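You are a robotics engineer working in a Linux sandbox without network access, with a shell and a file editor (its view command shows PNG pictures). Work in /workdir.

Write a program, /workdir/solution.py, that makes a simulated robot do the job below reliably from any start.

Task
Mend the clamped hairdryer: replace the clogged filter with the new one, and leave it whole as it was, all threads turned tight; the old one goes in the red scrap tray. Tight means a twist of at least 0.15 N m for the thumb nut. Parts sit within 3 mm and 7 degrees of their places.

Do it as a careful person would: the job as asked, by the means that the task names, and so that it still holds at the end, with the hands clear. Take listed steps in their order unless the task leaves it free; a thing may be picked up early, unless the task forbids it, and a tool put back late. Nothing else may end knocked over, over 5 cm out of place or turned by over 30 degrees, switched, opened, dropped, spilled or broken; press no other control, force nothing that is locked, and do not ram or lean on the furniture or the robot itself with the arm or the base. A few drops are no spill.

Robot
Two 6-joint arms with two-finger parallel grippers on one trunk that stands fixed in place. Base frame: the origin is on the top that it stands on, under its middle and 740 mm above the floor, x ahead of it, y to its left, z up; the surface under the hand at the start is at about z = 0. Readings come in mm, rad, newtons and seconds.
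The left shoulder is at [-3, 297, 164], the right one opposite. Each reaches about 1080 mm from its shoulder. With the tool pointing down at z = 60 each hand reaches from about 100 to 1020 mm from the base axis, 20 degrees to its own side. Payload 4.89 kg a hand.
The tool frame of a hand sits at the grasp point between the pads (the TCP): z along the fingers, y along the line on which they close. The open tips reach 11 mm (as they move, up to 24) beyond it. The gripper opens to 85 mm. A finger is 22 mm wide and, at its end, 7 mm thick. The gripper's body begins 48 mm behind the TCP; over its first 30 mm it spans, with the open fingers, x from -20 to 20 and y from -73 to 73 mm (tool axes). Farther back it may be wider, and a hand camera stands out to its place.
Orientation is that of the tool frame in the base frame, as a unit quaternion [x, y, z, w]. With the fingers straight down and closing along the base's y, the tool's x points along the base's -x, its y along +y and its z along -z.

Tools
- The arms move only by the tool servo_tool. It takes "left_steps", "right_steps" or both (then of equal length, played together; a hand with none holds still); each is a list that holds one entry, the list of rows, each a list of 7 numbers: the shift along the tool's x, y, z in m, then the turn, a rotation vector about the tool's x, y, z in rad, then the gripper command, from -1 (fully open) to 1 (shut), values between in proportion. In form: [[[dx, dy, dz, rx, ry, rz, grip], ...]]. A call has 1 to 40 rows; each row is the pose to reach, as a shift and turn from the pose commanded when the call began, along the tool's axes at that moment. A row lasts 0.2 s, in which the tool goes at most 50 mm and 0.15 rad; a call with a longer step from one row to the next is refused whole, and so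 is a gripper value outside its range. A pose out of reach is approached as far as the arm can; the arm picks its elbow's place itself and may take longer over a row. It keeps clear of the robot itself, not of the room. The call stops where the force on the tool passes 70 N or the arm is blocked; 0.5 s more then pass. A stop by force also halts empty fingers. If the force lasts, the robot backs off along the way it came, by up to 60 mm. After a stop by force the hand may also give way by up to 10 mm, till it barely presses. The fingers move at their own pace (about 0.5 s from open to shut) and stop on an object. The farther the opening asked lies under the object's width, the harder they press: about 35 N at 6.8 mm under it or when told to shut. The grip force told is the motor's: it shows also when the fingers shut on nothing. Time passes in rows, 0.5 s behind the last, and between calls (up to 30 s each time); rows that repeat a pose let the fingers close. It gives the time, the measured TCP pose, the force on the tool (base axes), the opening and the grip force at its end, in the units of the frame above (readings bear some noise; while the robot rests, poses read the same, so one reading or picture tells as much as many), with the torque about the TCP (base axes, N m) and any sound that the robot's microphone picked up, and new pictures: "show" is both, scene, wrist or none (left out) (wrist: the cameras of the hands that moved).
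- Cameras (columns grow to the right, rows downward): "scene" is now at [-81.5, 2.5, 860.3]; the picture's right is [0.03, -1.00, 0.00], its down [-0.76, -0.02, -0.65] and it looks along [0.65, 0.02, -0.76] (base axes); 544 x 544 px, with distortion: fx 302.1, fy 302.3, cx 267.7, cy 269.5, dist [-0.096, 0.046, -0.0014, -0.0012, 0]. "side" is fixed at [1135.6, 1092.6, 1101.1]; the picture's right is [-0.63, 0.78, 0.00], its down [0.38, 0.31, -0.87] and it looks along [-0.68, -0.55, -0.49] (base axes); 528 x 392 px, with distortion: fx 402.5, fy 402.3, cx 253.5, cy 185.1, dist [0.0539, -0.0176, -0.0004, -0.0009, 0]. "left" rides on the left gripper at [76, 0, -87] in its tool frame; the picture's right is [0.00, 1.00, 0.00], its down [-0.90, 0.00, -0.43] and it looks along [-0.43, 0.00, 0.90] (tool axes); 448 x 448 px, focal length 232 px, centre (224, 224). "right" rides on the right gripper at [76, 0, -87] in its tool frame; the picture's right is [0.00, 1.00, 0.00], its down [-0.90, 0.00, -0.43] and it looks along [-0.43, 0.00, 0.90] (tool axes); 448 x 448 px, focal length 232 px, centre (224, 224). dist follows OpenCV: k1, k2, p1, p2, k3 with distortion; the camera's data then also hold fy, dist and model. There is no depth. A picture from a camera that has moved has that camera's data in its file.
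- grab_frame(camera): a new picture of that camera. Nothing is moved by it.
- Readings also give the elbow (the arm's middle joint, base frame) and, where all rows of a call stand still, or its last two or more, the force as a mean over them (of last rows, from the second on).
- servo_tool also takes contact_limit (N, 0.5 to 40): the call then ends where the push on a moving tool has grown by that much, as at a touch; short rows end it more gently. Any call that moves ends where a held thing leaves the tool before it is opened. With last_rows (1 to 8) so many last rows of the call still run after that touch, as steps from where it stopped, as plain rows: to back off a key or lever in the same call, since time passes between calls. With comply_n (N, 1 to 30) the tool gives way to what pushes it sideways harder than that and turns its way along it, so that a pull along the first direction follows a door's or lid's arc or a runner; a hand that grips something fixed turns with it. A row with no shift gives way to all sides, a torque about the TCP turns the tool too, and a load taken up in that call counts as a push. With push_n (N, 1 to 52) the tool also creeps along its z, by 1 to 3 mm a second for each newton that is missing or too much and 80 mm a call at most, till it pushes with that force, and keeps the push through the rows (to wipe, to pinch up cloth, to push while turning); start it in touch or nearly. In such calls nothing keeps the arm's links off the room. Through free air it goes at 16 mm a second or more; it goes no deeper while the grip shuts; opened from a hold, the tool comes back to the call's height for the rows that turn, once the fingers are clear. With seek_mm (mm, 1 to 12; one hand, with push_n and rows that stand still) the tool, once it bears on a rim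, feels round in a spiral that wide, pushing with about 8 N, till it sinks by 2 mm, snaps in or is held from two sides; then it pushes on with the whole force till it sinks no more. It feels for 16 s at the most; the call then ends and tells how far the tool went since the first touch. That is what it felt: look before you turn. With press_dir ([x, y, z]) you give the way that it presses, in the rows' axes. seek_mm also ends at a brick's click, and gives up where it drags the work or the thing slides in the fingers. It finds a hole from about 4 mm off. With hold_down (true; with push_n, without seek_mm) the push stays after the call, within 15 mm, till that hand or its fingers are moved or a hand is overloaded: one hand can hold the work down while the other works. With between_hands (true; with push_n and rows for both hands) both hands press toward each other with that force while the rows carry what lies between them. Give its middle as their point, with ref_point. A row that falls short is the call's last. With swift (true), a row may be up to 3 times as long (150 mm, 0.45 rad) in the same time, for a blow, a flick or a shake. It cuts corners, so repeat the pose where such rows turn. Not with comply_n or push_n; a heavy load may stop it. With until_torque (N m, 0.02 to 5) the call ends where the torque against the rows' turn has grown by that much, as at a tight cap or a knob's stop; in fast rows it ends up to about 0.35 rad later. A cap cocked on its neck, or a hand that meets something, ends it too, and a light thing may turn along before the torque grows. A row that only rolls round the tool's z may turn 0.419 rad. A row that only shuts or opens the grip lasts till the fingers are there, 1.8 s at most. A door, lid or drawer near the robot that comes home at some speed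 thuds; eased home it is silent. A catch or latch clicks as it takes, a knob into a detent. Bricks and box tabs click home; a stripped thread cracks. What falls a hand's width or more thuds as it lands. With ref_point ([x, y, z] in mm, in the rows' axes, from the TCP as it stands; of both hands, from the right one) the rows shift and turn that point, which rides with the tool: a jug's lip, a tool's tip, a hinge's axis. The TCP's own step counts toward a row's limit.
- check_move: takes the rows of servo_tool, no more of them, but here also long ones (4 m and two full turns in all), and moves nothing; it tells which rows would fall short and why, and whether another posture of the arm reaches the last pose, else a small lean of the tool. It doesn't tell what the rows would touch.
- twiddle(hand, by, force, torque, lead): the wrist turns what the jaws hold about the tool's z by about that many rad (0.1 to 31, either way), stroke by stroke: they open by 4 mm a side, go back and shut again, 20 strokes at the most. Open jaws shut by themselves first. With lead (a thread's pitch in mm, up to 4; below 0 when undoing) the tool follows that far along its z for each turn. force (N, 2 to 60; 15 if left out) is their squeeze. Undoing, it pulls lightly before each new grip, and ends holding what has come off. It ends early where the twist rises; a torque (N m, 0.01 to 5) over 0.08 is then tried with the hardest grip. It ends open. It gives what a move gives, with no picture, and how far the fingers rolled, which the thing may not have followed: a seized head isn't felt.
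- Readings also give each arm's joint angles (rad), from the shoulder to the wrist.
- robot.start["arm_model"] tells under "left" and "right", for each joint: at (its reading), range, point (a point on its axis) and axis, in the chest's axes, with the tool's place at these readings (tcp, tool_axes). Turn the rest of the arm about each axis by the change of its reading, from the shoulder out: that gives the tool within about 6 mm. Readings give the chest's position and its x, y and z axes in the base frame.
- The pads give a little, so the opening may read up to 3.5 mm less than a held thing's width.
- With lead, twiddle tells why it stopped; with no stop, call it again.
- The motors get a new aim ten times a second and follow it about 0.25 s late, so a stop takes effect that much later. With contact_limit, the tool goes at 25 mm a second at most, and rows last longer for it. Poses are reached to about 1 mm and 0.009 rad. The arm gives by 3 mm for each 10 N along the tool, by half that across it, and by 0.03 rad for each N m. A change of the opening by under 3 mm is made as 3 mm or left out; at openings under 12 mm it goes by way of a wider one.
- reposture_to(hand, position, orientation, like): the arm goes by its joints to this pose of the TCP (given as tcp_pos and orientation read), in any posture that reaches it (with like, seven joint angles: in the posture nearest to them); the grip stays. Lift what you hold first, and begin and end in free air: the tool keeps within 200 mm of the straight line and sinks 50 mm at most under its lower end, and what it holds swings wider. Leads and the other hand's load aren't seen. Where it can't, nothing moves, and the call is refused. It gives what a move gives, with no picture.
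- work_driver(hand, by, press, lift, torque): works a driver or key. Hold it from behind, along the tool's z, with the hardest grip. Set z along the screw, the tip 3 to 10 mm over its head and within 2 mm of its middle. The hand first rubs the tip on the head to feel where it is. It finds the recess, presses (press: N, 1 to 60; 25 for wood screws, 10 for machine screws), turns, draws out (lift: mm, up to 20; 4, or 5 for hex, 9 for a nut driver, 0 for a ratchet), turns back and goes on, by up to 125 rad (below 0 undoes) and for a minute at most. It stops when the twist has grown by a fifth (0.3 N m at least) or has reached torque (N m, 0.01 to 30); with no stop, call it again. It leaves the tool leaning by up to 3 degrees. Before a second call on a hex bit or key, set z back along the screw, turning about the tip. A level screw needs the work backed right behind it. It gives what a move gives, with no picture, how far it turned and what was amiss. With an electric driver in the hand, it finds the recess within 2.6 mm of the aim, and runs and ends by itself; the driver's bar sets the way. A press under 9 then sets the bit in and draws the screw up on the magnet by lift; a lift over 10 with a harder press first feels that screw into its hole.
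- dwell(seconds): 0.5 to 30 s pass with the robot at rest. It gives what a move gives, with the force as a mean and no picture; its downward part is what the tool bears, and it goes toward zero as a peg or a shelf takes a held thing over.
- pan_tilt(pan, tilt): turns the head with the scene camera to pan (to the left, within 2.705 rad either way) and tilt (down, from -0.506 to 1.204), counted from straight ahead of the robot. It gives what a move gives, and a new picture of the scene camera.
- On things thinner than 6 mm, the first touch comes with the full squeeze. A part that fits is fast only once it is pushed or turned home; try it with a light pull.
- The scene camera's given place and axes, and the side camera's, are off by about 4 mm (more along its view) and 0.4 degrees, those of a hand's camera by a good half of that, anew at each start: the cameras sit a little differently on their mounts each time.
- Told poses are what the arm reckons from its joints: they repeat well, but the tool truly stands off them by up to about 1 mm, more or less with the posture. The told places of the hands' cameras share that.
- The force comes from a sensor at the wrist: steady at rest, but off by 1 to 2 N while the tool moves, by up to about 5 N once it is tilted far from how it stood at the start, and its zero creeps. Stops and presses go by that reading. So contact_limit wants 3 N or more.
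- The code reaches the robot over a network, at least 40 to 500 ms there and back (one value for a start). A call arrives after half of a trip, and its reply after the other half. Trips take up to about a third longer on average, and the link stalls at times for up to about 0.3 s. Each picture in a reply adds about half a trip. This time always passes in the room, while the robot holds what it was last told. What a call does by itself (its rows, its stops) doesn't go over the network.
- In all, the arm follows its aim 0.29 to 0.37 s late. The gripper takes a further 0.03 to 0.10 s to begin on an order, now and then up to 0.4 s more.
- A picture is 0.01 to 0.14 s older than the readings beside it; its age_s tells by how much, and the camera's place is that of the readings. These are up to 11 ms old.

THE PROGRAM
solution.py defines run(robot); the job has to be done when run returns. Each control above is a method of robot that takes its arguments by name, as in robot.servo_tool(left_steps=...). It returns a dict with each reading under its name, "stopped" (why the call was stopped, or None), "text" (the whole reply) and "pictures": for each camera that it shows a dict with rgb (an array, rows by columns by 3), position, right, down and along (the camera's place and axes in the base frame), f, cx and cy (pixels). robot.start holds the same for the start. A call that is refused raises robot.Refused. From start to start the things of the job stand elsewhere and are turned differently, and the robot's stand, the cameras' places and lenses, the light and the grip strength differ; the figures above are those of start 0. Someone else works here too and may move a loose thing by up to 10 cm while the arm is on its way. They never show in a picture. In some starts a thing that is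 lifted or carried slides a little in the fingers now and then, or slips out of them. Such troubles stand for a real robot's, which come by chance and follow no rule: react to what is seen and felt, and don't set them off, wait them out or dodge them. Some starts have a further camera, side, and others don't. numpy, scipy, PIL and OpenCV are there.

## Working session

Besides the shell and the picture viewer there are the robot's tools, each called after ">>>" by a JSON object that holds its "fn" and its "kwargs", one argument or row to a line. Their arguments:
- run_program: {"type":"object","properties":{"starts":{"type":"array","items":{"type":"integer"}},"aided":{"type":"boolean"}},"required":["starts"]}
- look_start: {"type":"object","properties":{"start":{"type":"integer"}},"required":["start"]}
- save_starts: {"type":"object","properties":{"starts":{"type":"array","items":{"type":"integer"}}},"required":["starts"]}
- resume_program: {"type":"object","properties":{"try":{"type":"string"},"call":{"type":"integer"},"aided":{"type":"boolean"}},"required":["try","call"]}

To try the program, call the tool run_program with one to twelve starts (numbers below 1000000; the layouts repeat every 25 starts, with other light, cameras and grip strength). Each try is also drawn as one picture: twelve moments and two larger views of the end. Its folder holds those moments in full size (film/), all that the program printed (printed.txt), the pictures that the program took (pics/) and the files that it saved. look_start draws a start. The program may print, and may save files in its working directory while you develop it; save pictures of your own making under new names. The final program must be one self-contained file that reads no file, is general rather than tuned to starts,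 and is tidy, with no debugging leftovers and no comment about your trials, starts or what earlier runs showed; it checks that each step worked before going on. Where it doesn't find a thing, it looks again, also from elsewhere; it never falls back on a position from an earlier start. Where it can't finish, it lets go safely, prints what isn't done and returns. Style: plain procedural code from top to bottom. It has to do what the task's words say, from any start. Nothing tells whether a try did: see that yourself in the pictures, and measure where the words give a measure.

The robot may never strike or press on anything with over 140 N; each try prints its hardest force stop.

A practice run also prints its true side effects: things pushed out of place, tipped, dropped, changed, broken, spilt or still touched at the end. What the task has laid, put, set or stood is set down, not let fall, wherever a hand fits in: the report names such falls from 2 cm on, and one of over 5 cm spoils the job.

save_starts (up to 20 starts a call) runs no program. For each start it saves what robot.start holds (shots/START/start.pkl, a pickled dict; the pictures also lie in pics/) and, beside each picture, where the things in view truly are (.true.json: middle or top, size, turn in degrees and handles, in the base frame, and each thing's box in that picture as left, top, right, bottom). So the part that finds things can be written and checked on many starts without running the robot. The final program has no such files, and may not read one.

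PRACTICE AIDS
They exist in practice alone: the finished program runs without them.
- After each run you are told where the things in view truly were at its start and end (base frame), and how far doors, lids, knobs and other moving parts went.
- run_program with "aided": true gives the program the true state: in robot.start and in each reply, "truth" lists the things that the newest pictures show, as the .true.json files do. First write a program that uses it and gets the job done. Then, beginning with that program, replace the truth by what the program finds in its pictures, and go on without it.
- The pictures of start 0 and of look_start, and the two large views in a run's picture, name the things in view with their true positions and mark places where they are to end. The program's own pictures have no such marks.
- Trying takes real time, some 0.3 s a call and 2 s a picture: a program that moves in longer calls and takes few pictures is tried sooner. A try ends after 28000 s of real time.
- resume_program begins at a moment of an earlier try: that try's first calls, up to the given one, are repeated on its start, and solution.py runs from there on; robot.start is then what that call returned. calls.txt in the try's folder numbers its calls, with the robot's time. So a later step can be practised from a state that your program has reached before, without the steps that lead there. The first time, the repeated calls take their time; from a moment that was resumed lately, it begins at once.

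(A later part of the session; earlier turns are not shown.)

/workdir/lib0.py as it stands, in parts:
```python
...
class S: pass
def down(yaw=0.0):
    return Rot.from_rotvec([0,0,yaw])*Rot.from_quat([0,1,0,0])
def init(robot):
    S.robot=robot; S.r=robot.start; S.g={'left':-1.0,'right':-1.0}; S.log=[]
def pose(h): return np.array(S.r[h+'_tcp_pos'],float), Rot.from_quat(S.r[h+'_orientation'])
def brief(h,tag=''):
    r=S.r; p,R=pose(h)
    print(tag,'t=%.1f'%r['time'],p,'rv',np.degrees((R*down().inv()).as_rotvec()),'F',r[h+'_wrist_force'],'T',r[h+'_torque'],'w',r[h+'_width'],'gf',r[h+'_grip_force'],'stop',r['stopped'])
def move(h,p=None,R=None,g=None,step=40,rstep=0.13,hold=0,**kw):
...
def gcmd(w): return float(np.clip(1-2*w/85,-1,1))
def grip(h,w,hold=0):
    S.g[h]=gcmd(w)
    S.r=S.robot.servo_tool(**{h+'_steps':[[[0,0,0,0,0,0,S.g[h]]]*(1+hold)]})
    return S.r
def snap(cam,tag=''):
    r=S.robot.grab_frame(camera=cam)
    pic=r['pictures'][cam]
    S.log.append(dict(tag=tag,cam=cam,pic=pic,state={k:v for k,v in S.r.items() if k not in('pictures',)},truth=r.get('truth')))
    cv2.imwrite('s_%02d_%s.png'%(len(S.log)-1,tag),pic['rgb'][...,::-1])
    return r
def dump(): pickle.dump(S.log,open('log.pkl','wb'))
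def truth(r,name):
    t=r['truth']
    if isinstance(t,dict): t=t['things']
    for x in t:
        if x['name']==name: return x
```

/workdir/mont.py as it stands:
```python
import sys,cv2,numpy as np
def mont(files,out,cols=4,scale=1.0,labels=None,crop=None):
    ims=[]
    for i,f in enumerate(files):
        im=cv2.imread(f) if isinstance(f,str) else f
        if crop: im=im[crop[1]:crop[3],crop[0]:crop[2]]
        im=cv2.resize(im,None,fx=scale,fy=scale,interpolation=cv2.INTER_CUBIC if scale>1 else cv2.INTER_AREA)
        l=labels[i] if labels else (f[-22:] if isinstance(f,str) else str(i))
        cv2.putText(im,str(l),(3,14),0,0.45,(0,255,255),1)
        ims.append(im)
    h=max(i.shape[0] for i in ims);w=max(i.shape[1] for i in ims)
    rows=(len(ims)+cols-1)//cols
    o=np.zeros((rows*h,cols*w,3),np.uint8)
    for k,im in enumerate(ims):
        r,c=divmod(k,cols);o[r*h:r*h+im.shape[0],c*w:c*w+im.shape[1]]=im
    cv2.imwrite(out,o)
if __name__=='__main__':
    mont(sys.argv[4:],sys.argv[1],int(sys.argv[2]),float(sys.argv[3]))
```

```bash
cd /workdir; head -34 runs/004_start0/printed.txt | cut -c1-170
```

```text
 t=4.9 [ 559.5 -441.   419.7] rv [0.23 0.   0.11] F [-0.1, -0.1, 0.3] T [0.0, -0.01, 0.0] w 85.1 gf 0.1 stop None
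 t=7.7 [ 560.1 -440.9   40.1] rv [0.   0.   0.11] F [0.3, 0.1, 0.3] T [-0.02, 0.05, 0.02] w 85.1 gf 0.0 stop None
zero t=8.8 [ 560.1 -440.8   40.2] rv [0.   0.   0.11] F [0.0, 0.1, 0.4] T [-0.02, 0.01, 0.01] w 85.1 gf 0.0 stop None
zero t=9.8 [ 560.1 -440.8   40.2] rv [0.   0.   0.11] F [0.1, 0.1, 0.4] T [-0.01, 0.01, 0.01] w 85.1 gf 0.1 stop None
zero t=10.9 [ 560.1 -440.8   40.2] rv [0.   0.   0.11] F [0.2, 0.0, 0.5] T [0.0, 0.02, 0.01] w 85.1 gf 0.2 stop None
dx.3 t=12.0 [ 560.1 -440.8   40.2] rv [0.   0.   0.11] F [0.2, 0.1, 0.4] T [-0.01, 0.04, 0.01] w 85.1 gf 0.2 stop None
dx.3 t=13.0 [ 559.3 -440.8   40. ] rv [0.   0.   0.11] F [0.0, 0.3, 0.4] T [-0.04, 0.0, 0.0] w 85.1 gf 0.0 stop None
dx.3 t=14.1 [ 559.3 -440.8   40. ] rv [0.   0.   0.11] F [0.1, 0.4, 0.4] T [-0.06, 0.01, 0.01] w 85.1 gf 0.1 stop None
dx.3 t=15.1 [ 559.3 -440.8   40.1] rv [0.   0.   0.11] F [0.2, 0.3, 0.3] T [-0.05, 0.02, 0.01] w 85.1 gf 0.0 stop None
dy1 t=16.6 [ 559.2 -440.    40.2] rv [0.   0.   0.11] F [0.2, 0.1, 0.2] T [-0.01, 0.03, 0.01] w 85.1 gf 0.1 stop None
dy1 t=18.1 [ 558.8 -438.8   40.1] rv [0.   0.   0.11] F [0.0, -0.3, 0.6] T [0.03, 0.01, 0.0] w 85.1 gf 0.1 stop None
dy1 t=19.5 [ 558.9 -437.7   40.1] rv [0.   0.   0.11] F [0.0, -0.4, 0.4] T [0.05, 0.01, 0.0] w 85.1 gf 0.0 stop None
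dy1 t=21.0 [ 558.8 -437.    40. ] rv [0.   0.   0.11] F [0.3, -0.4, 0.2] T [0.05, 0.04, 0.0] w 85.1 gf 0.0 stop None
w t=22.7 [ 559.5 -439.8   30.3] rv [ 0.   -0.11 -0.34] F [0.5, -0.3, 0.5] T [0.05, 0.08, 0.0] w 85.1 gf 0.1 stop None
touch t=28.0 [ 560.1 -439.9   10.9] rv [0.   0.   0.11] F [0.5, -0.6, 0.9] T [0.07, 0.08, 0.03] w 85.1 gf 0.6 stop stopped in row 23 (right hand): the force on the tool c
dwell t=29.2 [ 560.1 -439.9   10.9] rv [0.   0.   0.11] F [0.4, -0.5, 0.5] T [0.05, 0.05, 0.01] w 85.1 gf 0.2 stop None
w t=30.9 [ 560.  -439.9   29.8] rv [-0.57 -0.11  0.11] F [0.5, -0.2, -0.2] T [0.03, 0.07, -0.01] w 69.9 gf 0.0 stop None
touch t=34.8 [ 560.4 -440.5   16. ] rv [0.   0.   0.11] F [0.4, -0.1, 0.9] T [0.0, 0.07, 0.01] w 69.9 gf 0.3 stop stopped in row 17 (right hand): the force on the tool ch
dwell t=36.0 [ 560.4 -440.5   16.1] rv [0.   0.   0.11] F [0.3, -0.3, 0.6] T [0.02, 0.06, 0.0] w 69.9 gf 0.2 stop None
w t=37.7 [ 559.6 -439.4   29.7] rv [ 0.    0.   -0.46] F [0.7, 0.0, 0.0] T [0.01, 0.09, -0.02] w 60.0 gf 0.0 stop None
touch t=41.1 [ 559.9 -439.8   18.8] rv [ 0.    0.   -0.11] F [-0.1, -0.5, 0.5] T [0.05, -0.03, 0.01] w 60.0 gf 0.0 stop stopped in row 14 (right hand): the force on the t
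dwell t=42.3 [ 559.9 -439.7   18.8] rv [ 0.    0.   -0.11] F [-0.3, -0.2, 0.3] T [0.03, -0.04, 0.01] w 60.0 gf 0.1 stop None
w t=44.0 [ 559.8 -439.8   29.7] rv [ 0.    0.   -0.11] F [0.0, -0.3, -0.5] T [0.02, 0.01, -0.01] w 52.0 gf 0.0 stop None
touch t=47.1 [ 560.3 -440.6   20.6] rv [ 0.    0.   -0.11] F [-0.3, 0.4, 0.6] T [-0.05, -0.02, 0.02] w 52.0 gf 0.0 stop stopped in row 12 (right hand): the force on the t
dwell t=48.2 [ 560.3 -440.7   20.6] rv [ 0.    0.   -0.11] F [0.0, 0.3, 0.4] T [-0.05, 0.0, 0.01] w 52.0 gf 0.1 stop None
w t=49.9 [ 560.3 -439.4   29.7] rv [0.11 0.   0.34] F [0.0, 0.1, -0.1] T [-0.03, 0.02, -0.02] w 40.0 gf 0.0 stop None
touch t=52.8 [ 560.2 -439.7   22.5] rv [0.11 0.   0.34] F [-0.1, 0.4, 1.0] T [-0.04, -0.01, 0.02] w 40.0 gf 0.0 stop stopped in row 11 (right hand): the force on the tool
dwell t=54.0 [ 560.2 -439.8   22.5] rv [0.11 0.   0.34] F [-0.2, 0.3, 0.4] T [-0.04, -0.01, 0.02] w 40.0 gf 0.1 stop None
w t=55.6 [ 559.5 -440.1   29.7] rv [ 0.11  0.   -0.11] F [-0.1, 0.4, -0.1] T [-0.06, -0.02, -0.01] w 27.1 gf 0.1 stop None
touch t=58.1 [ 559.7 -440.    23.7] rv [ 0.11  0.   -0.11] F [0.1, 0.3, 0.3] T [-0.05, 0.0, 0.02] w 27.1 gf 0.1 stop stopped in row 9 (right hand): the force on the tool 
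dwell t=59.3 [ 559.7 -440.1   23.7] rv [ 0.11  0.   -0.11] F [0.1, 0.3, -0.2] T [-0.05, 0.01, 0.02] w 27.1 gf 0.0 stop None
w t=61.0 [ 560.  -440.2   30.1] rv [ 0.11  0.   -0.11] F [0.3, -0.3, -0.2] T [0.04, 0.03, 0.0] w 9.9 gf 0.2 stop None
touch t=63.3 [ 560.  -440.    24.2] rv [ 0.11  0.   -0.11] F [0.3, 0.2, 0.8] T [-0.03, 0.04, 0.02] w 9.9 gf 0.1 stop stopped in row 8 (right hand): the force on the tool 
dwell t=64.5 [ 560.  -440.    24.2] rv [ 0.11  0.   -0.11] F [0.3, 0.4, 0.3] T [-0.06, 0.04, 0.01] w 9.9 gf 0.0 stop None
```

```bash
cd /workdir; tail -3 runs/004_start0/calls.txt; cat >> lib0.py <<'E'
def tip(w): return float(np.interp(w,[0,10,27,40,52,60,70,85],[24.2,24.2,23.7,22.5,20.6,18.8,16.0,10.9]))
def tail(h='right'):
    t=S.r['text']; print('   >>',t[t.index('head pan'):].split('\n')[1:], S.r['stopped'])
def tr(r,*names):
    for n in names: print('   TRUTH',truth(r,n))
E
cat > m1.py <<'E'
def run(robot):
    init(robot)
    h='right'
    nut=np.array([555,-61,189.])
    S.g[h]=gcmd(39)
    for i in range(4):
        S.r=robot.twiddle(hand=h,by=-18.85,force=20,lead=-1.0); brief(h,'tw'); tail()
        r=snap(h,'tw'); tr(r,'thumb nut')
        if S.r['right_width']<30: break
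    S.g[h]=gcmd(22)
    p,R=pose(h)
    move(h,p+[0,0,40],step=5,contact_limit=10); brief(h,'lift'); tail()
    r=snap(h,'lifted'); tr(r,'thumb nut')
    move(h,[560,-440,260],down(0))
    move(h,[560,-440,35],down(0))
    r=snap(h,'abovetable'); tr(r,'thumb nut')
    move(h,[560,-440,15],down(0),step=1.5,contact_limit=4); brief(h,'touch')
    grip(h,45); brief(h,'open')
    move(h,[560,-440,70],down(0))
    r=snap(h,'nutdown'); tr(r,'thumb nut')
    move(h,[560,-440,260],down(0),-1)
    move(h,[555,-61,260],down(0))
    move(h,[555,-61,215],down(0))
    r=snap(h,'cover'); tr(r,'intake cover')
    move(h,[555,-61,183],down(0),step=10)
    grip(h,57,2); brief(h,'gripcover')
    move(h,[555,-61,225],down(0),step=3,contact_limit=15); brief(h,'lift'); tail()
    r=snap(h,'coverlift'); tr(r,'intake cover','lint screen')
    move(h,[555,-61,260],down(0))
    move(h,[470,-440,260],down(0))
    move(h,[470,-440,45],down(0))
    move(h,[470,-440,20],down(0),step=1.5,contact_limit=4); brief(h,'touch')
    grip(h,85); brief(h,'open')
    move(h,[470,-440,80],down(0))
    r=snap(h,'coverdown'); tr(r,'intake cover')
    move(h,[470,-440,260],down(0))
    move(h,[555,-61,260],down(0))
    move(h,[555,-61,205],down(0))
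    r=snap(h,'screen'); print(r['truth'])
    move(h,[505,-61,205],down(0))
    r=snap(h,'screen2')
    dump()
E
cat lib0.py m1.py > solution.py
```

```text
39 71.8 s grab_frame
40 110.4 s twiddle
41 110.6 s grab_frame
```

>>> {"fn": "resume_program", "kwargs": {
  "try": "004_start0",
  "call": 40,
  "aided": true
}}

```text
start 0: the program ran to its end; ended at 324 s after 36 calls; force stops 0; side effects: none; picture: runs/005_start0/film.png
truly, at the start (base frame, mm): clamped hairdryer middle [579.0, -32.0, 95.0], turned 31.0 degrees; new filter middle [588.0, -280.0, 12.0], turned -76.0 degrees; lint screen middle [555.0, -61.0, 172.0], turned 31.0 degrees; intake cover middle [555.0, -61.0, 167.0], turned 31.0 degrees; thumb nut middle [555.0, -61.0, 189.0], turned 31.0 degrees; red scrap tray top [614.0, 231.0, 5.0], turned 67.0 degrees; dryer leaflet middle [311.0, -5.0, 133.0], turned 91.0 degrees
truly, at the end (base frame, mm): clamped hairdryer middle [579.0, -33.0, 95.0], turned 31.0 degrees; new filter middle [588.0, -280.0, 12.0], turned -76.0 degrees; lint screen middle [555.0, -61.0, 172.0], turned 31.0 degrees; intake cover middle [470.0, -440.0, 15.0], turned 30.0 degrees; thumb nut middle [561.0, -440.0, 7.0], turned 33.0 degrees; clogged filter middle [555.0, -61.0, 160.0], turned 31.0 degrees; red scrap tray top [614.0, 231.0, 5.0], turned 67.0 degrees; dryer leaflet middle [311.0, -5.0, 133.0], turned 91.0 degrees; spares tray middle [563.0, -272.0, 6.0], turned 102.0 degrees; red scrap tray middle [614.0, 231.0, 11.0], turned 67.0 degrees
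ilt': 0, 'foot_top_z': [152.0, 182.0]}
gripcover t=300.1 [555.  -60.6 183.6] rv [0.23 0.11 0.23] F [0.3, -0.6, 0.0] T [0.07, 0.05, 0.01] w 58.9 gf 20.3 stop None
lift t=303.8 [555.1 -60.3 224.8] rv [-0.11 -0.23 -0.23] F [0.3, -0.3, -0.6] T [0.04, 0.06, -0.01] w 58.9 gf 20.6 stop None
   >> [] None
   TRUTH {'name': 'intake cover', 'centre': [554.0, -61.0, 208.0], 'size': [60.0, 60.0, 30.0], 'yaw': 30.0, 'tilt': 0, 'foot_top_z': [193.0, 223.0]}
   TRUTH {'name': 'lint screen', 'centre': [555.0, -61.0, 172.0], 'size': [52.0, 52.0, 10.0], 'yaw': 31.0, 'tilt': 0, 'foot_top_z': [167.0, 177.0]}
touch t=313.1 [ 470.7 -440.    31.8] rv [-0.23  0.   -0.23] F [0.3, 0.0, 0.5] T [0.0, 0.03, 0.01] w 58.9 gf 19.9 stop stopped in row 12 (right hand): the force on the tool changed by as much as was asked; the commanded pose now lies on the row's line, as far along as the tool got
open t=314.3 [ 470.7 -440.    31.8] rv [-0.23  0.    0.34] F [0.1, 0.1, 0.2] T [-0.03, 0.02, 0.01] w 85.1 gf 0.0 stop None
   TRUTH {'name': 'intake cover', 'centre': [470.0, -440.0, 15.0], 'size': [60.0, 60.0, 30.0], 'yaw': 30.0, 'tilt': 0, 'foot_top_z': [0.0, 30.0]}
[{'name': 'clamped hairdryer', 'centre': [579.0, -33.0, 95.0], 'size': [210.0, 120.0, 190.0], 'yaw': 31.0, 'tilt': 0, 'foot_top_z': [0.0, 190.0]}, {'name': 'new filter', 'centre': [588.0, -280.0, 12.0], 'size': [52.0, 52.0, 15.0], 'yaw': -76.0, 'tilt': 0, 'foot_top_z': [5.0, 20.0]}, {'name': 'lint screen', 'centre': [555.0, -61.0, 172.0], 'size': [52.0, 52.0, 10.0], 'yaw': 31.0, 'tilt': 0, 'foot_top_z': [167.0, 177.0]}, {'name': 'intake cover', 'centre': [470.0, -440.0, 15.0], 'size': [60.0, 60.0, 30.0], 'yaw': 30.0, 'tilt': 0, 'foot_top_z': [0.0, 30.0]}, {'name': 'thumb nut', 'centre': [561.0, -440.0, 7.0], 'size': [27.0, 27.0, 14.0], 'yaw': 33.0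, 'tilt': 0, 'foot_top_z': [0.0, 14.0]}, {'name': 'clogged filter', 'centre': [555.0, -61.0, 160.0], 'size': [52.0, 52.0, 15.0], 'yaw': 31.0, 'tilt': 0, 'foot_top_z': [152.0, 167.0]}, {'name': 'red scrap tray', 'top': [614.0, 231.0, 5.0], 'size': [128.0, 158.0], 'yaw': 67.0}, {'name': 'dryer leaflet', 'centre': [311.0, -5.0, 133.0], 'size': [420.0, 193.0, 265.0], 'yaw': 91.0, 'tilt': 0, 'foot_top_z': [0.0, 265.0]}, {'name': 'spares tray', 'centre': [563.0, -272.0, 6.0], 'size': [140.0, 170.0, 12.0], 'yaw': 102.0, 'tilt': 0, 'foot_top_z': [0.0, 12.0]}, {'name': 'red scrap tray', 'centre': [614.0, 231.0, 11.0], 'size': [140.0, 170.0, 22.0], 'yaw': 67.0, 'tilt': 0, 'foot_top_z': [0.0, 22.0]}]
```

```bash
cd /workdir; head -24 runs/005_start0/printed.txt | cut -c1-250; ls runs/005_start0/s_*; python3 -c "
from mont import *
import glob
f=sorted(glob.glob('runs/005_start0/s_*'))[-8:]
mont(f,'v/a.png',4,2,crop=(114,140,334,400))"
```

```text
tw t=179.4 [554.9 -60.5 211.1] rv [  0.34   0.51 169.56] F [-0.4, -0.3, -0.1] T [0.04, -0.05, 0.0] w 40.5 gf 0.0 stop None
   >> ['fingers rolled: -15.533', 'strokes: 6'] None
   TRUTH {'name': 'thumb nut', 'centre': [555.0, -61.0, 192.0], 'size': [27.0, 27.0, 14.0], 'yaw': -158.0, 'tilt': 0, 'foot_top_z': [185.0, 199.0]}
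tw t=242.1 [554.3 -60.5 212.9] rv [ -0.     0.68 169.44] F [0.1, 0.1, -0.4] T [-0.02, 0.04, 0.0] w 39.6 gf 0.1 stop None
   >> ['fingers rolled: -12.566', 'strokes: 5'] None
   TRUTH {'name': 'thumb nut', 'centre': [555.0, -61.0, 194.0], 'size': [27.0, 27.0, 14.0], 'yaw': -158.0, 'tilt': 0, 'foot_top_z': [187.0, 201.0]}
tw t=274.2 [554.9 -60.9 218.4] rv [ -0.    -0.   169.33] F [-0.2, -0.3, -0.3] T [0.03, -0.01, -0.01] w 26.5 gf 34.5 stop it has come off its thread and is still held
   >> ['fingers rolled: -6.283', 'strokes: 3', 'stopped: it has come off its thread and is still held'] it has come off its thread and is still held
   TRUTH {'name': 'thumb nut', 'centre': [555.0, -61.0, 199.0], 'size': [27.0, 27.0, 14.0], 'yaw': -158.0, 'tilt': 1, 'foot_top_z': [192.0, 207.0]}
lift t=277.0 [555.1 -60.7 258.9] rv [ -0.    -0.   169.33] F [-0.2, -0.3, -1.1] T [0.04, -0.03, -0.02] w 26.5 gf 21.5 stop None
   >> [] None
   TRUTH {'name': 'thumb nut', 'centre': [555.0, -61.0, 240.0], 'size': [27.0, 27.0, 14.0], 'yaw': -158.0, 'tilt': 1, 'foot_top_z': [233.0, 247.0]}
   TRUTH {'name': 'thumb nut', 'centre': [561.0, -440.0, 16.0], 'size': [27.0, 27.0, 14.0], 'yaw': 33.0, 'tilt': 1, 'foot_top_z': [8.0, 23.0]}
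touch t=287.6 [ 560.5 -439.5   26.1] rv [ 0.11  0.   -0.34] F [0.1, 0.5, -0.2] T [-0.09, -0.01, 0.02] w 26.5 gf 22.2 stop stopped in row 10 (right hand): the force on the tool changed by as much as was asked; the commanded pose now lies on the row's 
open t=288.9 [ 560.4 -439.5   26. ] rv [ 0.11  0.   -0.34] F [0.0, 0.4, -0.4] T [-0.06, 0.01, 0.02] w 44.9 gf 0.1 stop None
   TRUTH {'name': 'thumb nut', 'centre': [561.0, -440.0, 7.0], 'size': [27.0, 27.0, 14.0], 'yaw': 33.0, 'tilt': 0, 'foot_top_z': [0.0, 14.0]}
   TRUTH {'name': 'intake cover', 'centre': [555.0, -61.0, 167.0], 'size': [60.0, 60.0, 30.0], 'yaw': 31.0, 'tilt': 0, 'foot_top_z': [152.0, 182.0]}
gripcover t=300.1 [555.  -60.6 183.6] rv [0.23 0.11 0.23] F [0.3, -0.6, 0.0] T [0.07, 0.05, 0.01] w 58.9 gf 20.3 stop None
lift t=303.8 [555.1 -60.3 224.8] rv [-0.11 -0.23 -0.23] F [0.3, -0.3, -0.6] T [0.04, 0.06, -0.01] w 58.9 gf 20.6 stop None
   >> [] None
   TRUTH {'name': 'intake cover', 'centre': [554.0, -61.0, 208.0], 'size': [60.0, 60.0, 30.0], 'yaw': 30.0, 'tilt': 0, 'foot_top_z': [193.0, 223.0]}
   TRUTH {'name': 'lint screen', 'centre': [555.0, -61.0, 172.0], 'size': [52.0, 52.0, 10.0], 'yaw': 31.0, 'tilt': 0, 'foot_top_z': [167.0, 177.0]}
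touch t=313.1 [ 470.7 -440.    31.8] rv [-0.23  0.   -0.23] F [0.3, 0.0, 0.5] T [0.0, 0.03, 0.01] w 58.9 gf 19.9 stop stopped in row 12 (right hand): the force on the tool changed by as much as was asked; the commanded pose now lies on the row's line
open t=314.3 [ 470.7 -440.    31.8] rv [-0.23  0.    0.34] F [0.1, 0.1, 0.2] T [-0.03, 0.02, 0.01] w 85.1 gf 0.0 stop None
runs/005_start0/s_00_tw.png
runs/005_start0/s_01_tw.png
runs/005_start0/s_02_tw.png
runs/005_start0/s_03_lifted.png
runs/005_start0/s_04_abovetable.png
runs/005_start0/s_05_nutdown.png
runs/005_start0/s_06_cover.png
runs/005_start0/s_07_coverlift.png
runs/005_start0/s_08_coverdown.png
runs/005_start0/s_09_screen.png
runs/005_start0/s_10_screen2.png
```

View /workdir/v/a.png

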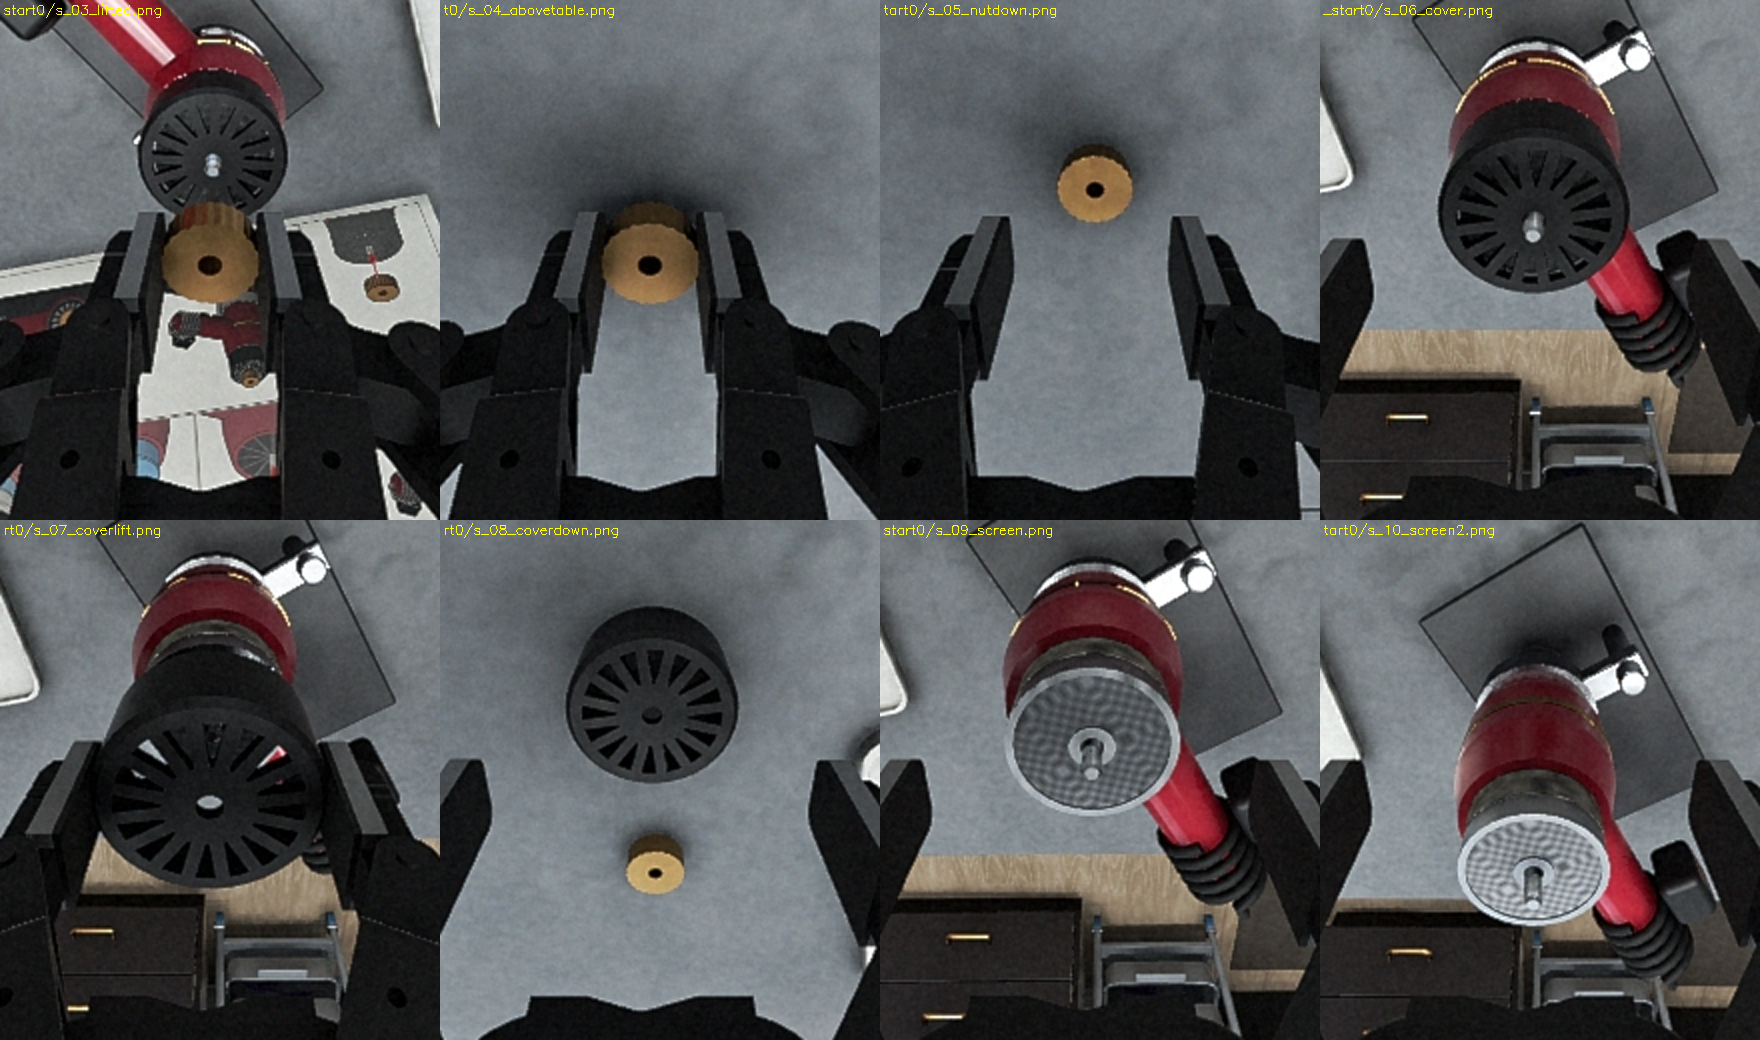

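```bash
cd /workdir; tail -3 runs/005_start0/calls.txt; cat >> lib0.py <<'E'
def tr(r,*names):
    for n in names:
        t=truth(r,n)
        print('   TRUTH',n,t and (t['centre'],t['yaw'],t['tilt'],t['foot_top_z']))
def brief(h,tag=''):
    r=S.r; p,R=pose(h)
    print(tag,'t=%.0f'%r['time'],p,np.degrees((R*down().inv()).as_rotvec()).round(1),'F',r[h+'_wrist_force'],'T',r[h+'_torque'],'w',r[h+'_width'],'gf',r[h+'_grip_force'],(r['stopped'] or '')[:40])
E
cat > m1.py <<'E'
def run(robot):
    init(robot)
    h='right'
    A=np.array([555,-61.])
    move(h,[*A,215],down(0))
    move(h,[*A,189.5],down(0),gcmd(66),step=10)
    grip(h,49,2); brief(h,'gripscreen')
    r=snap(h,'screengrip'); tr(r,'lint screen')
    move(h,[*A,225],down(0),step=3,contact_limit=15); brief(h,'lift'); tail()
    r=snap(h,'screenlift'); tr(r,'lint screen','clogged filter')
    move(h,[*A,260],down(0))
    move(h,[640,-440,260],down(0))
    move(h,[640,-440,35],down(0))
    move(h,[640,-440,15],down(0),step=1.5,contact_limit=4); brief(h,'touch')
    grip(h,70); brief(h,'open')
    move(h,[640,-440,70],down(0))
    r=snap(h,'screendown'); tr(r,'lint screen')
    move(h,[560,-300,260],down(0))
    h='left'
    move(h,[*A,300],down(0)); move(h,[*A,205],down(0),gcmd(70)); brief(h)
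    r=snap(h,'oldfilter'); tr(r,'clogged filter')
    move(h,[*A,175.5],down(0),step=10)
    for w in (53,50,47,44):
        grip(h,w,2); brief(h,'gripold%d'%w)
    r=snap(h,'oldgrip')
    move(h,[*A,225],down(0),step=3,contact_limit=15); brief(h,'lift'); tail()
    r=snap(h,'oldlift'); tr(r,'clogged filter')
    move(h,[*A,260],down(0))
    move(h,[614,231,260],down(0))
    move(h,[614,231,45],down(0))
    move(h,[614,231,20],down(0),step=1.5,contact_limit=4); brief(h,'touch')
    grip(h,70); brief(h,'open')
    move(h,[614,231,90],down(0))
    r=snap(h,'olddown'); tr(r,'clogged filter')
    move(h,[520,350,350],down(0))
    h='right'
    move(h,[*A,260],down(0)); move(h,[*A,205],down(0))
    r=snap(h,'bare')
    move(h,[*A,260],down(0))
    move(h,[588,-280,260],down(0))
    move(h,[588,-280,50],down(0),gcmd(66))
    move(h,[588,-280,28.5],down(0),step=10)
    grip(h,49,2); brief(h,'gripnew')
    r=snap(h,'newgrip'); tr(r,'new filter')
    move(h,[588,-280,260],down(0))
    move(h,[*A,260],down(0))
    move(h,[*A,220],down(0),step=10); brief(h,'over')
    r=snap(h,'newover'); tr(r,'new filter')
    move(h,[*A,170],down(0),step=1.5,contact_limit=4); brief(h,'touch')
    r=snap(h,'newon'); tr(r,'new filter')
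    dump()
E
cat lib0.py m1.py > solution.py
```

```text
74 322.0 s grab_frame
75 323.3 s servo_tool
76 323.5 s grab_frame
```

>>> {"fn": "resume_program", "kwargs": {
  "try": "005_start0",
  "call": 75,
  "aided": true
}}

```text
start 0: the program ran to its end; ended at 403 s after 48 calls; force stops 0; side effects: dry filter is still touched; picture: runs/006_start0/film.png
truly, at the start (base frame, mm): clamped hairdryer middle [579.0, -32.0, 95.0], turned 31.0 degrees; new filter middle [588.0, -280.0, 12.0], turned -76.0 degrees; lint screen middle [555.0, -61.0, 172.0], turned 31.0 degrees; intake cover middle [555.0, -61.0, 167.0], turned 31.0 degrees; thumb nut middle [555.0, -61.0, 189.0], turned 31.0 degrees; red scrap tray top [614.0, 231.0, 5.0], turned 67.0 degrees; dryer leaflet middle [311.0, -5.0, 133.0], turned 91.0 degrees
truly, at the end (base frame, mm): clamped hairdryer middle [579.0, -33.0, 95.0], turned 31.0 degrees; new filter middle [555.0, -61.0, 159.0], turned -76.0 degrees; lint screen middle [639.0, -440.0, 5.0], turned 30.0 degrees; intake cover middle [470.0, -440.0, 15.0], turned 30.0 degrees; thumb nut middle [561.0, -440.0, 7.0], turned 33.0 degrees; clogged filter middle [614.0, 231.0, 12.0], turned 32.0 degrees; red scrap tray top [614.0, 231.0, 5.0], turned 67.0 degrees; dryer leaflet middle [311.0, -5.0, 133.0], turned 91.0 degrees; spares tray middle [563.0, -272.0, 6.0], turned 102.0 degrees; red scrap tray middle [614.0, 231.0, 11.0], turned 67.0 degrees
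gripscreen t=328 [554.9 -61.3 189.5] [ 0.2 -0.3  0.2] F [0.1, -0.2, -0.3] T [0.02, 0.02, 0.01] w 52.0 gf 20.7 
   TRUTH lint screen ([555.0, -61.0, 172.0], 31.0, 0, [167.0, 177.0])
lift t=332 [554.9 -61.2 224.4] [-0.1  0.  -0.1] F [-0.2, -0.4, -0.3] T [0.07, -0.03, -0.02] w 52.0 gf 20.2 
   >> [] None
   TRUTH lint screen ([554.0, -61.0, 207.0], 30.0, 0, [202.0, 212.0])
   TRUTH clogged filter ([555.0, -61.0, 160.0], 31.0, 0, [152.0, 167.0])
touch t=341 [ 640.2 -439.5   22.5] [ 0.1  0.2 -0.1] F [0.5, -0.4, 0.8] T [0.07, 0.04, 0.01] w 52.0 gf 20.8 stopped in row 12 (right hand): the forc
open t=342 [ 640.1 -439.5   22.4] [ 0.   0.2 -0.1] F [0.2, -0.5, -0.1] T [0.08, 0.05, 0.02] w 69.9 gf 0.0 
   TRUTH lint screen ([639.0, -440.0, 5.0], 30.0, 0, [0.0, 10.0])
 t=351 [555.5 -61.  205.2] [0.  0.  0.1] F [-0.1, 0.5, 0.4] T [-0.08, -0.01, 0.0] w 70.4 gf 0.2 
   TRUTH clogged filter ([555.0, -61.0, 160.0], 31.0, 0, [152.0, 167.0])
gripold53 t=354 [555.1 -60.9 175.2] [ 0.   0.  -0.3] F [0.2, 0.5, 0.4] T [-0.07, 0.02, 0.0] w 53.1 gf 0.0 
gripold50 t=356 [555.1 -60.9 175.7] [ 0.   0.  -0.3] F [-0.2, 0.0, 1.7] T [0.0, -0.04, 0.0] w 48.8 gf 1.3 
gripold47 t=357 [555.  -60.8 175.2] [ 0.   0.  -0.3] F [-0.1, -0.2, 0.6] T [0.03, -0.01, -0.01] w 48.3 gf 9.9 stopped in row 3 (left hand): the held t
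gripold44 t=359 [555.  -60.7 175.5] [ 0.1  0.  -0.3] F [0.2, 0.2, 1.4] T [-0.01, 0.02, -0.02] w 43.7 gf 2.9 
lift t=363 [554.5 -60.9 224.5] [0.  0.  0.1] F [0.1, -0.1, -0.4] T [0.01, 0.02, -0.01] w 43.7 gf 2.3 
   >> [] None
   TRUTH clogged filter ([554.0, -61.0, 209.0], 32.0, 0, [201.0, 216.0])
touch t=373 [614.4 230.8  27.9] [ 0.1 -0.2  0.1] F [0.4, 0.2, 1.6] T [-0.02, 0.02, -0.01] w 43.7 gf 3.2 stopped in row 14 (left hand): the force
open t=374 [614.3 230.8  27.9] [ 0.1 -0.2  0.1] F [-0.2, 0.6, 1.4] T [-0.08, -0.02, -0.01] w 70.4 gf 0.1 
   TRUTH clogged filter ([614.0, 231.0, 12.0], 32.0, 0, [5.0, 20.0])
gripnew t=390 [ 587.6 -280.4   28.5] [-0.2  0.3 -0.2] F [-0.2, 0.6, 0.4] T [-0.07, 0.0, 0.03] w 49.7 gf 2.0 
   TRUTH new filter ([589.0, -281.0, 12.0], -75.0, 0, [5.0, 20.0])
over t=397 [554.8 -61.3 219.8] [0.  0.  0.1] F [0.0, -0.7, -0.1] T [0.09, 0.01, 0.02] w 49.2 gf 0.8 
   TRUTH new filter ([556.0, -62.0, 197.0], -75.0, 0, [189.0, 205.0])
touch t=403 [554.6 -61.  187.5] [0.  0.  0.1] F [0.4, 0.4, 0.0] T [-0.05, 0.06, 0.02] w 49.2 gf 0.2 stopped in row 25 (right hand): the forc
   TRUTH new filter ([555.0, -61.0, 159.0], -76.0, 0, [152.0, 167.0])
```

```bash
cd /workdir; ls runs/006_start0/s_*|xargs -n1 basename|tr '\n' ' '; grep -o "held.*" runs/006_start0/*.txt; python3 -c "
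from mont import *
import glob
f=sorted(glob.glob('runs/006_start0/s_*'))[1:]
mont(f,'v/a.png',5,1.7,crop=(124,140,324,370))"
```

```text
s_00_screengrip.png s_01_screenlift.png s_02_screendown.png s_03_oldfilter.png s_04_oldgrip.png s_05_oldlift.png s_06_olddown.png s_07_bare.png s_08_newgrip.png s_09_newover.png s_10_newon.png runs/006_start0/printed.txt:held t
```

View /workdir/v/a.png

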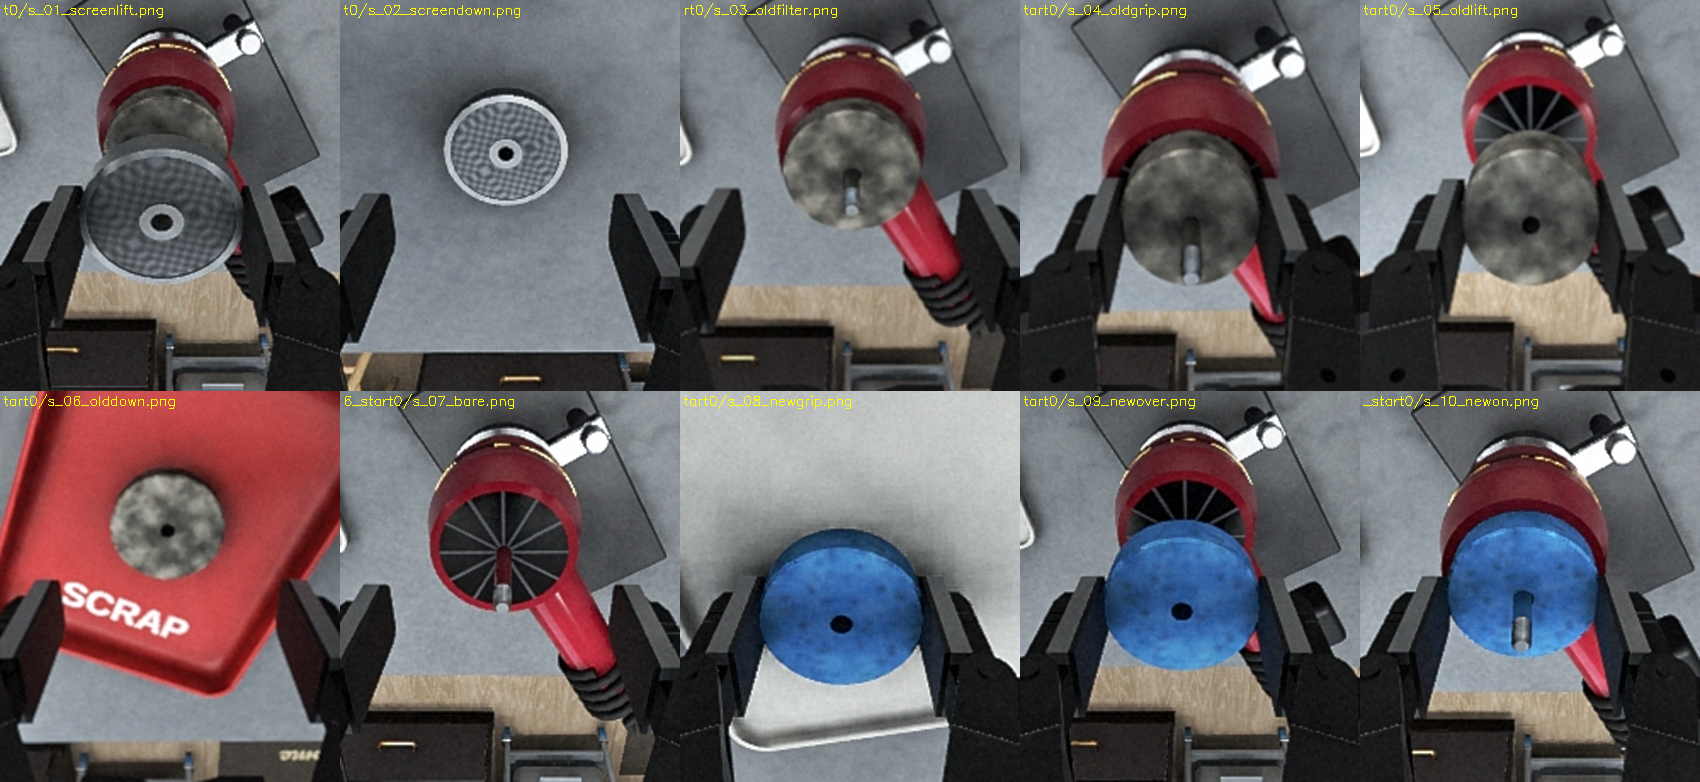

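```bash
cd /workdir; tail -12 runs/006_start0/calls.txt|tr '\n' ';'; cat > m1.py <<'E'
def run(robot):
    init(robot)
    h='right'
    A=np.array([555,-61.])
    S.g[h]=gcmd(66)
    move(h,[588,-280,28.5],down(0),step=10)
    for w in (46,42,38,34,30):
        grip(h,w,3); brief(h,'gripnew%d'%w); print(S.r['stopped'])
        r=snap(h,'newgrip%d'%w); tr(r,'new filter')
    grip(h,66,3)
    r=snap(h,'open'); tr(r,'new filter')
    grip(h,40,3); brief(h,'gripnew')
    move(h,[588,-280,260],down(0))
    move(h,[*A,260],down(0))
    move(h,[*A,220],down(0),step=10); brief(h,'over')
    r=snap(h,'newover'); tr(r,'new filter')
    move(h,[*A,170],down(0),step=1.5,contact_limit=4); brief(h,'touch')
    r=snap(h,'newon'); tr(r,'new filter')
    grip(h,66,1)
    for name,xy,wg,wo,z0,z1 in (('lint screen',[639,-440],49,66,22.5,189.5),('intake cover',[470,-440],57,75,31,183),('thumb nut',[561,-440],22,42,25.5,215)):
        move(h,[*A,260],down(0))
        move(h,[*xy,260],down(0),gcmd(wo))
        move(h,[*xy,50],down(0))
        move(h,[*xy,z0],down(0),step=10)
        grip(h,wg,2); brief(h,'grip')
        move(h,[*xy,260],down(0))
        move(h,[*A,260],down(0))
        move(h,[*A,226],down(0),step=10); brief(h,'over')
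        r=snap(h,'over'); tr(r,name)
        move(h,[*A,z1-8],down(0),step=1.5,contact_limit=4); brief(h,'touch')
        r=snap(h,'on'); tr(r,name)
        if name!='thumb nut': grip(h,wo,1)
    dump()
E
cat lib0.py m1.py > solution.py
```

```text
112 383.3 s servo_tool;113 385.4 s servo_tool;114 387.4 s servo_tool;115 388.9 s servo_tool;116 390.5 s servo_tool;117 390.7 s grab_frame;118 392.8 s servo_tool;119 395.0 s servo_tool;120 396.6 s servo_tool;121 396.8 s grab_frame;122 402.6 s servo_tool;123 402.8 s grab_frame;
```

>>> {"fn": "resume_program", "kwargs": {
  "try": "006_start0",
  "call": 114,
  "aided": true
}}

```text
start 0: the program ran to its end; ended at 482 s after 56 calls; force stops 0; side effects: dry nut is still touched; picture: runs/007_start0/film.png
truly, at the start (base frame, mm): clamped hairdryer middle [579.0, -32.0, 95.0], turned 31.0 degrees; new filter middle [588.0, -280.0, 12.0], turned -76.0 degrees; lint screen middle [555.0, -61.0, 172.0], turned 31.0 degrees; intake cover middle [555.0, -61.0, 167.0], turned 31.0 degrees; thumb nut middle [555.0, -61.0, 189.0], turned 31.0 degrees; red scrap tray top [614.0, 231.0, 5.0], turned 67.0 degrees; dryer leaflet middle [311.0, -5.0, 133.0], turned 91.0 degrees
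truly, at the end (base frame, mm): clamped hairdryer middle [579.0, -33.0, 95.0], turned 31.0 degrees; new filter middle [555.0, -60.0, 160.0], turned -72.0 degrees; lint screen middle [555.0, -61.0, 172.0], turned 30.0 degrees; intake cover middle [555.0, -61.0, 167.0], turned 31.0 degrees; thumb nut middle [555.0, -61.0, 195.0], turned 32.0 degrees; clogged filter middle [614.0, 231.0, 12.0], turned 32.0 degrees; red scrap tray top [614.0, 231.0, 5.0], turned 67.0 degrees; dryer leaflet middle [311.0, -5.0, 133.0], turned 91.0 degrees; spares tray middle [563.0, -272.0, 6.0], turned 102.0 degrees; red scrap tray middle [614.0, 231.0, 11.0], turned 67.0 degrees
.03, 0.01] w 38.4 gf 3.4 
None
   TRUTH new filter ([589.0, -281.0, 12.0], -75.0, 0, [5.0, 20.0])
gripnew34 t=398 [ 587.5 -280.5   28.1] [-0.3  0.2  0.1] F [0.1, -0.3, -0.5] T [0.05, 0.02, 0.01] w 38.0 gf 2.9 
None
   TRUTH new filter ([588.0, -281.0, 12.0], -75.0, 0, [5.0, 20.0])
gripnew30 t=400 [ 587.6 -280.5   28.6] [-0.2  0.2  0.1] F [0.7, -0.4, 1.7] T [0.03, 0.03, 0.0] w 32.0 gf 8.8 
None
   TRUTH new filter ([588.0, -281.0, 12.0], -75.0, 0, [5.0, 20.0])
   TRUTH new filter ([588.0, -281.0, 12.0], -75.0, 0, [5.0, 20.0])
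gripnew t=405 [ 587.5 -280.5   29.3] [-0.2  0.2  0.1] F [0.1, 0.1, 1.9] T [0.03, 0.01, 0.01] w 40.7 gf 3.1 
over t=411 [555.3 -60.8 219.8] [0.2 0.1 0. ] F [0.4, 0.0, 0.0] T [0.0, 0.06, 0.03] w 40.5 gf 2.1 
   TRUTH new filter ([556.0, -61.0, 203.0], -75.0, 0, [195.0, 210.0])
touch t=414 [555.6 -60.7 213. ] [0.2 0.1 0. ] F [0.3, -0.2, 0.0] T [0.03, 0.06, 0.02] w 40.5 gf 2.8 stopped in row 8 (right hand): the force
   TRUTH new filter ([556.0, -61.0, 197.0], -75.0, 4, [187.0, 207.0])
grip t=425 [ 638.8 -439.4   22.1] [0.3 0.3 0.3] F [0.3, 0.5, 0.2] T [-0.08, 0.02, 0.02] w 52.0 gf 20.0 
over t=432 [555.5 -61.3 226.3] [ 0.  -0.1  0.2] F [0.1, 0.1, -0.6] T [-0.02, 0.02, 0.01] w 52.0 gf 20.0 
   TRUTH lint screen ([556.0, -61.0, 209.0], 30.0, 0, [204.0, 215.0])
touch t=436 [555.4 -61.  211.3] [ 0.   0.2 -0.2] F [-0.1, 0.3, 0.2] T [-0.04, 0.01, 0.02] w 52.0 gf 20.2 stopped in row 13 (right hand): the forc
   TRUTH lint screen ([556.0, -61.0, 194.0], 30.0, 1, [189.0, 200.0])
grip t=446 [ 470.5 -440.2   31.4] [-0.2 -0.2  0.5] F [0.1, -0.1, 0.1] T [0.0, 0.04, 0.01] w 59.1 gf 20.3 
over t=453 [555.8 -61.4 226.1] [ 0.1 -0.1 -0.1] F [0.8, -0.1, -0.3] T [0.01, 0.12, 0.02] w 59.1 gf 20.3 
   TRUTH intake cover ([555.0, -62.0, 210.0], 30.0, 0, [195.0, 225.0])
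touch t=460 [555.1 -61.3 183.3] [-0.3  0.   0.2] F [0.6, -0.2, 0.6] T [0.02, 0.06, 0.03] w 58.9 gf 20.2 stopped in row 32 (right hand): the forc
   TRUTH intake cover ([555.0, -61.0, 167.0], 31.0, 0, [152.0, 182.0])
grip t=471 [ 560.6 -440.3   25.1] [-0.5  0.1 -0.5] F [0.3, 0.0, 0.3] T [-0.03, 0.04, 0.02] w 26.5 gf 20.9 
over t=478 [555.  -61.2 226. ] [0.1 0.2 0.1] F [0.6, -0.5, -0.1] T [0.07, 0.1, 0.02] w 26.5 gf 20.5 
   TRUTH thumb nut ([555.0, -61.0, 208.0], 33.0, 0, [201.0, 215.0])
touch t=482 [554.7 -60.8 212.6] [-0.1 -0.2  0.1] F [0.7, -0.1, 0.4] T [0.09, 0.08, 0.02] w 26.5 gf 20.3 stopped in row 12 (right hand): the forc
   TRUTH thumb nut ([555.0, -61.0, 195.0], 32.0, 0, [188.0, 202.0])
```

```bash
cd /workdir; head -8 runs/007_start0/printed.txt|grep grip; grep -n "" runs/007_start0/calls.txt | sed -n '126,136p;168,172p' | cut -d: -f2|tr '\n' ';'; cat > m1.py <<'E'
def run(robot):
    init(robot)
    h='right'
    A=np.array([555,-61.])
    S.g[h]=gcmd(22)
    r=snap(h,'on'); tr(r,'thumb nut')
    for i in range(6):
        S.r=robot.twiddle(hand=h,by=31,force=20,lead=1.0,torque=0.3); brief(h,'tw'); tail()
        r=snap(h,'tw'); tr(r,'thumb nut')
        if S.r['stopped']: break
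    S.g[h]=gcmd(40)
    move(h,[*A,208],down(0)); brief(h)
    grip(h,0,1); brief(h,'grip')
    for k in range(6):
        S.r=robot.servo_tool(right_steps=[[[0,0,0,0,0,0.004*j,1] for j in range(1,6)]+[[0,0,0,0,0,0.02,1]]*3]); brief(h,'twist')
        r=snap(h,'tw'); tr(r,'thumb nut')
        if abs(S.r['right_torque'][2])>0.3: break
    grip(h,45,1)
    move(h,[*A,300],down(0)); brief(h)
    dump()
E
cat lib0.py m1.py > solution.py
```

```text
gripnew46 t=391 [ 587.5 -280.4   28.4] [-0.2  0.2  0.1] F [0.0, 0.2, 0.0] T [-0.03, 0.0, 0.01] w 46.7 gf 1.7 
gripnew42 t=393 [ 587.7 -280.5   28.6] [-0.2  0.2  0.1] F [0.1, 0.3, 1.3] T [-0.04, 0.06, 0.0] w 41.6 gf 2.3 
gripnew38 t=395 [ 587.7 -280.5   28.6] [-0.2  0.2  0.1] F [-0.6, 0.3, 2.5] T [-0.04, 0.03, 0.01] w 38.4 gf 3.4 
126 402.7 s servo_tool;127 402.9 s grab_frame;128 405.3 s servo_tool;129 407.3 s servo_tool;130 409.4 s servo_tool;131 411.0 s servo_tool;132 411.2 s grab_frame;133 413.5 s servo_tool;134 413.7 s grab_frame;135 415.3 s servo_tool;136 416.5 s servo_tool;168 478.6 s grab_frame;169 481.7 s servo_tool;170 481.9 s grab_frame;
```

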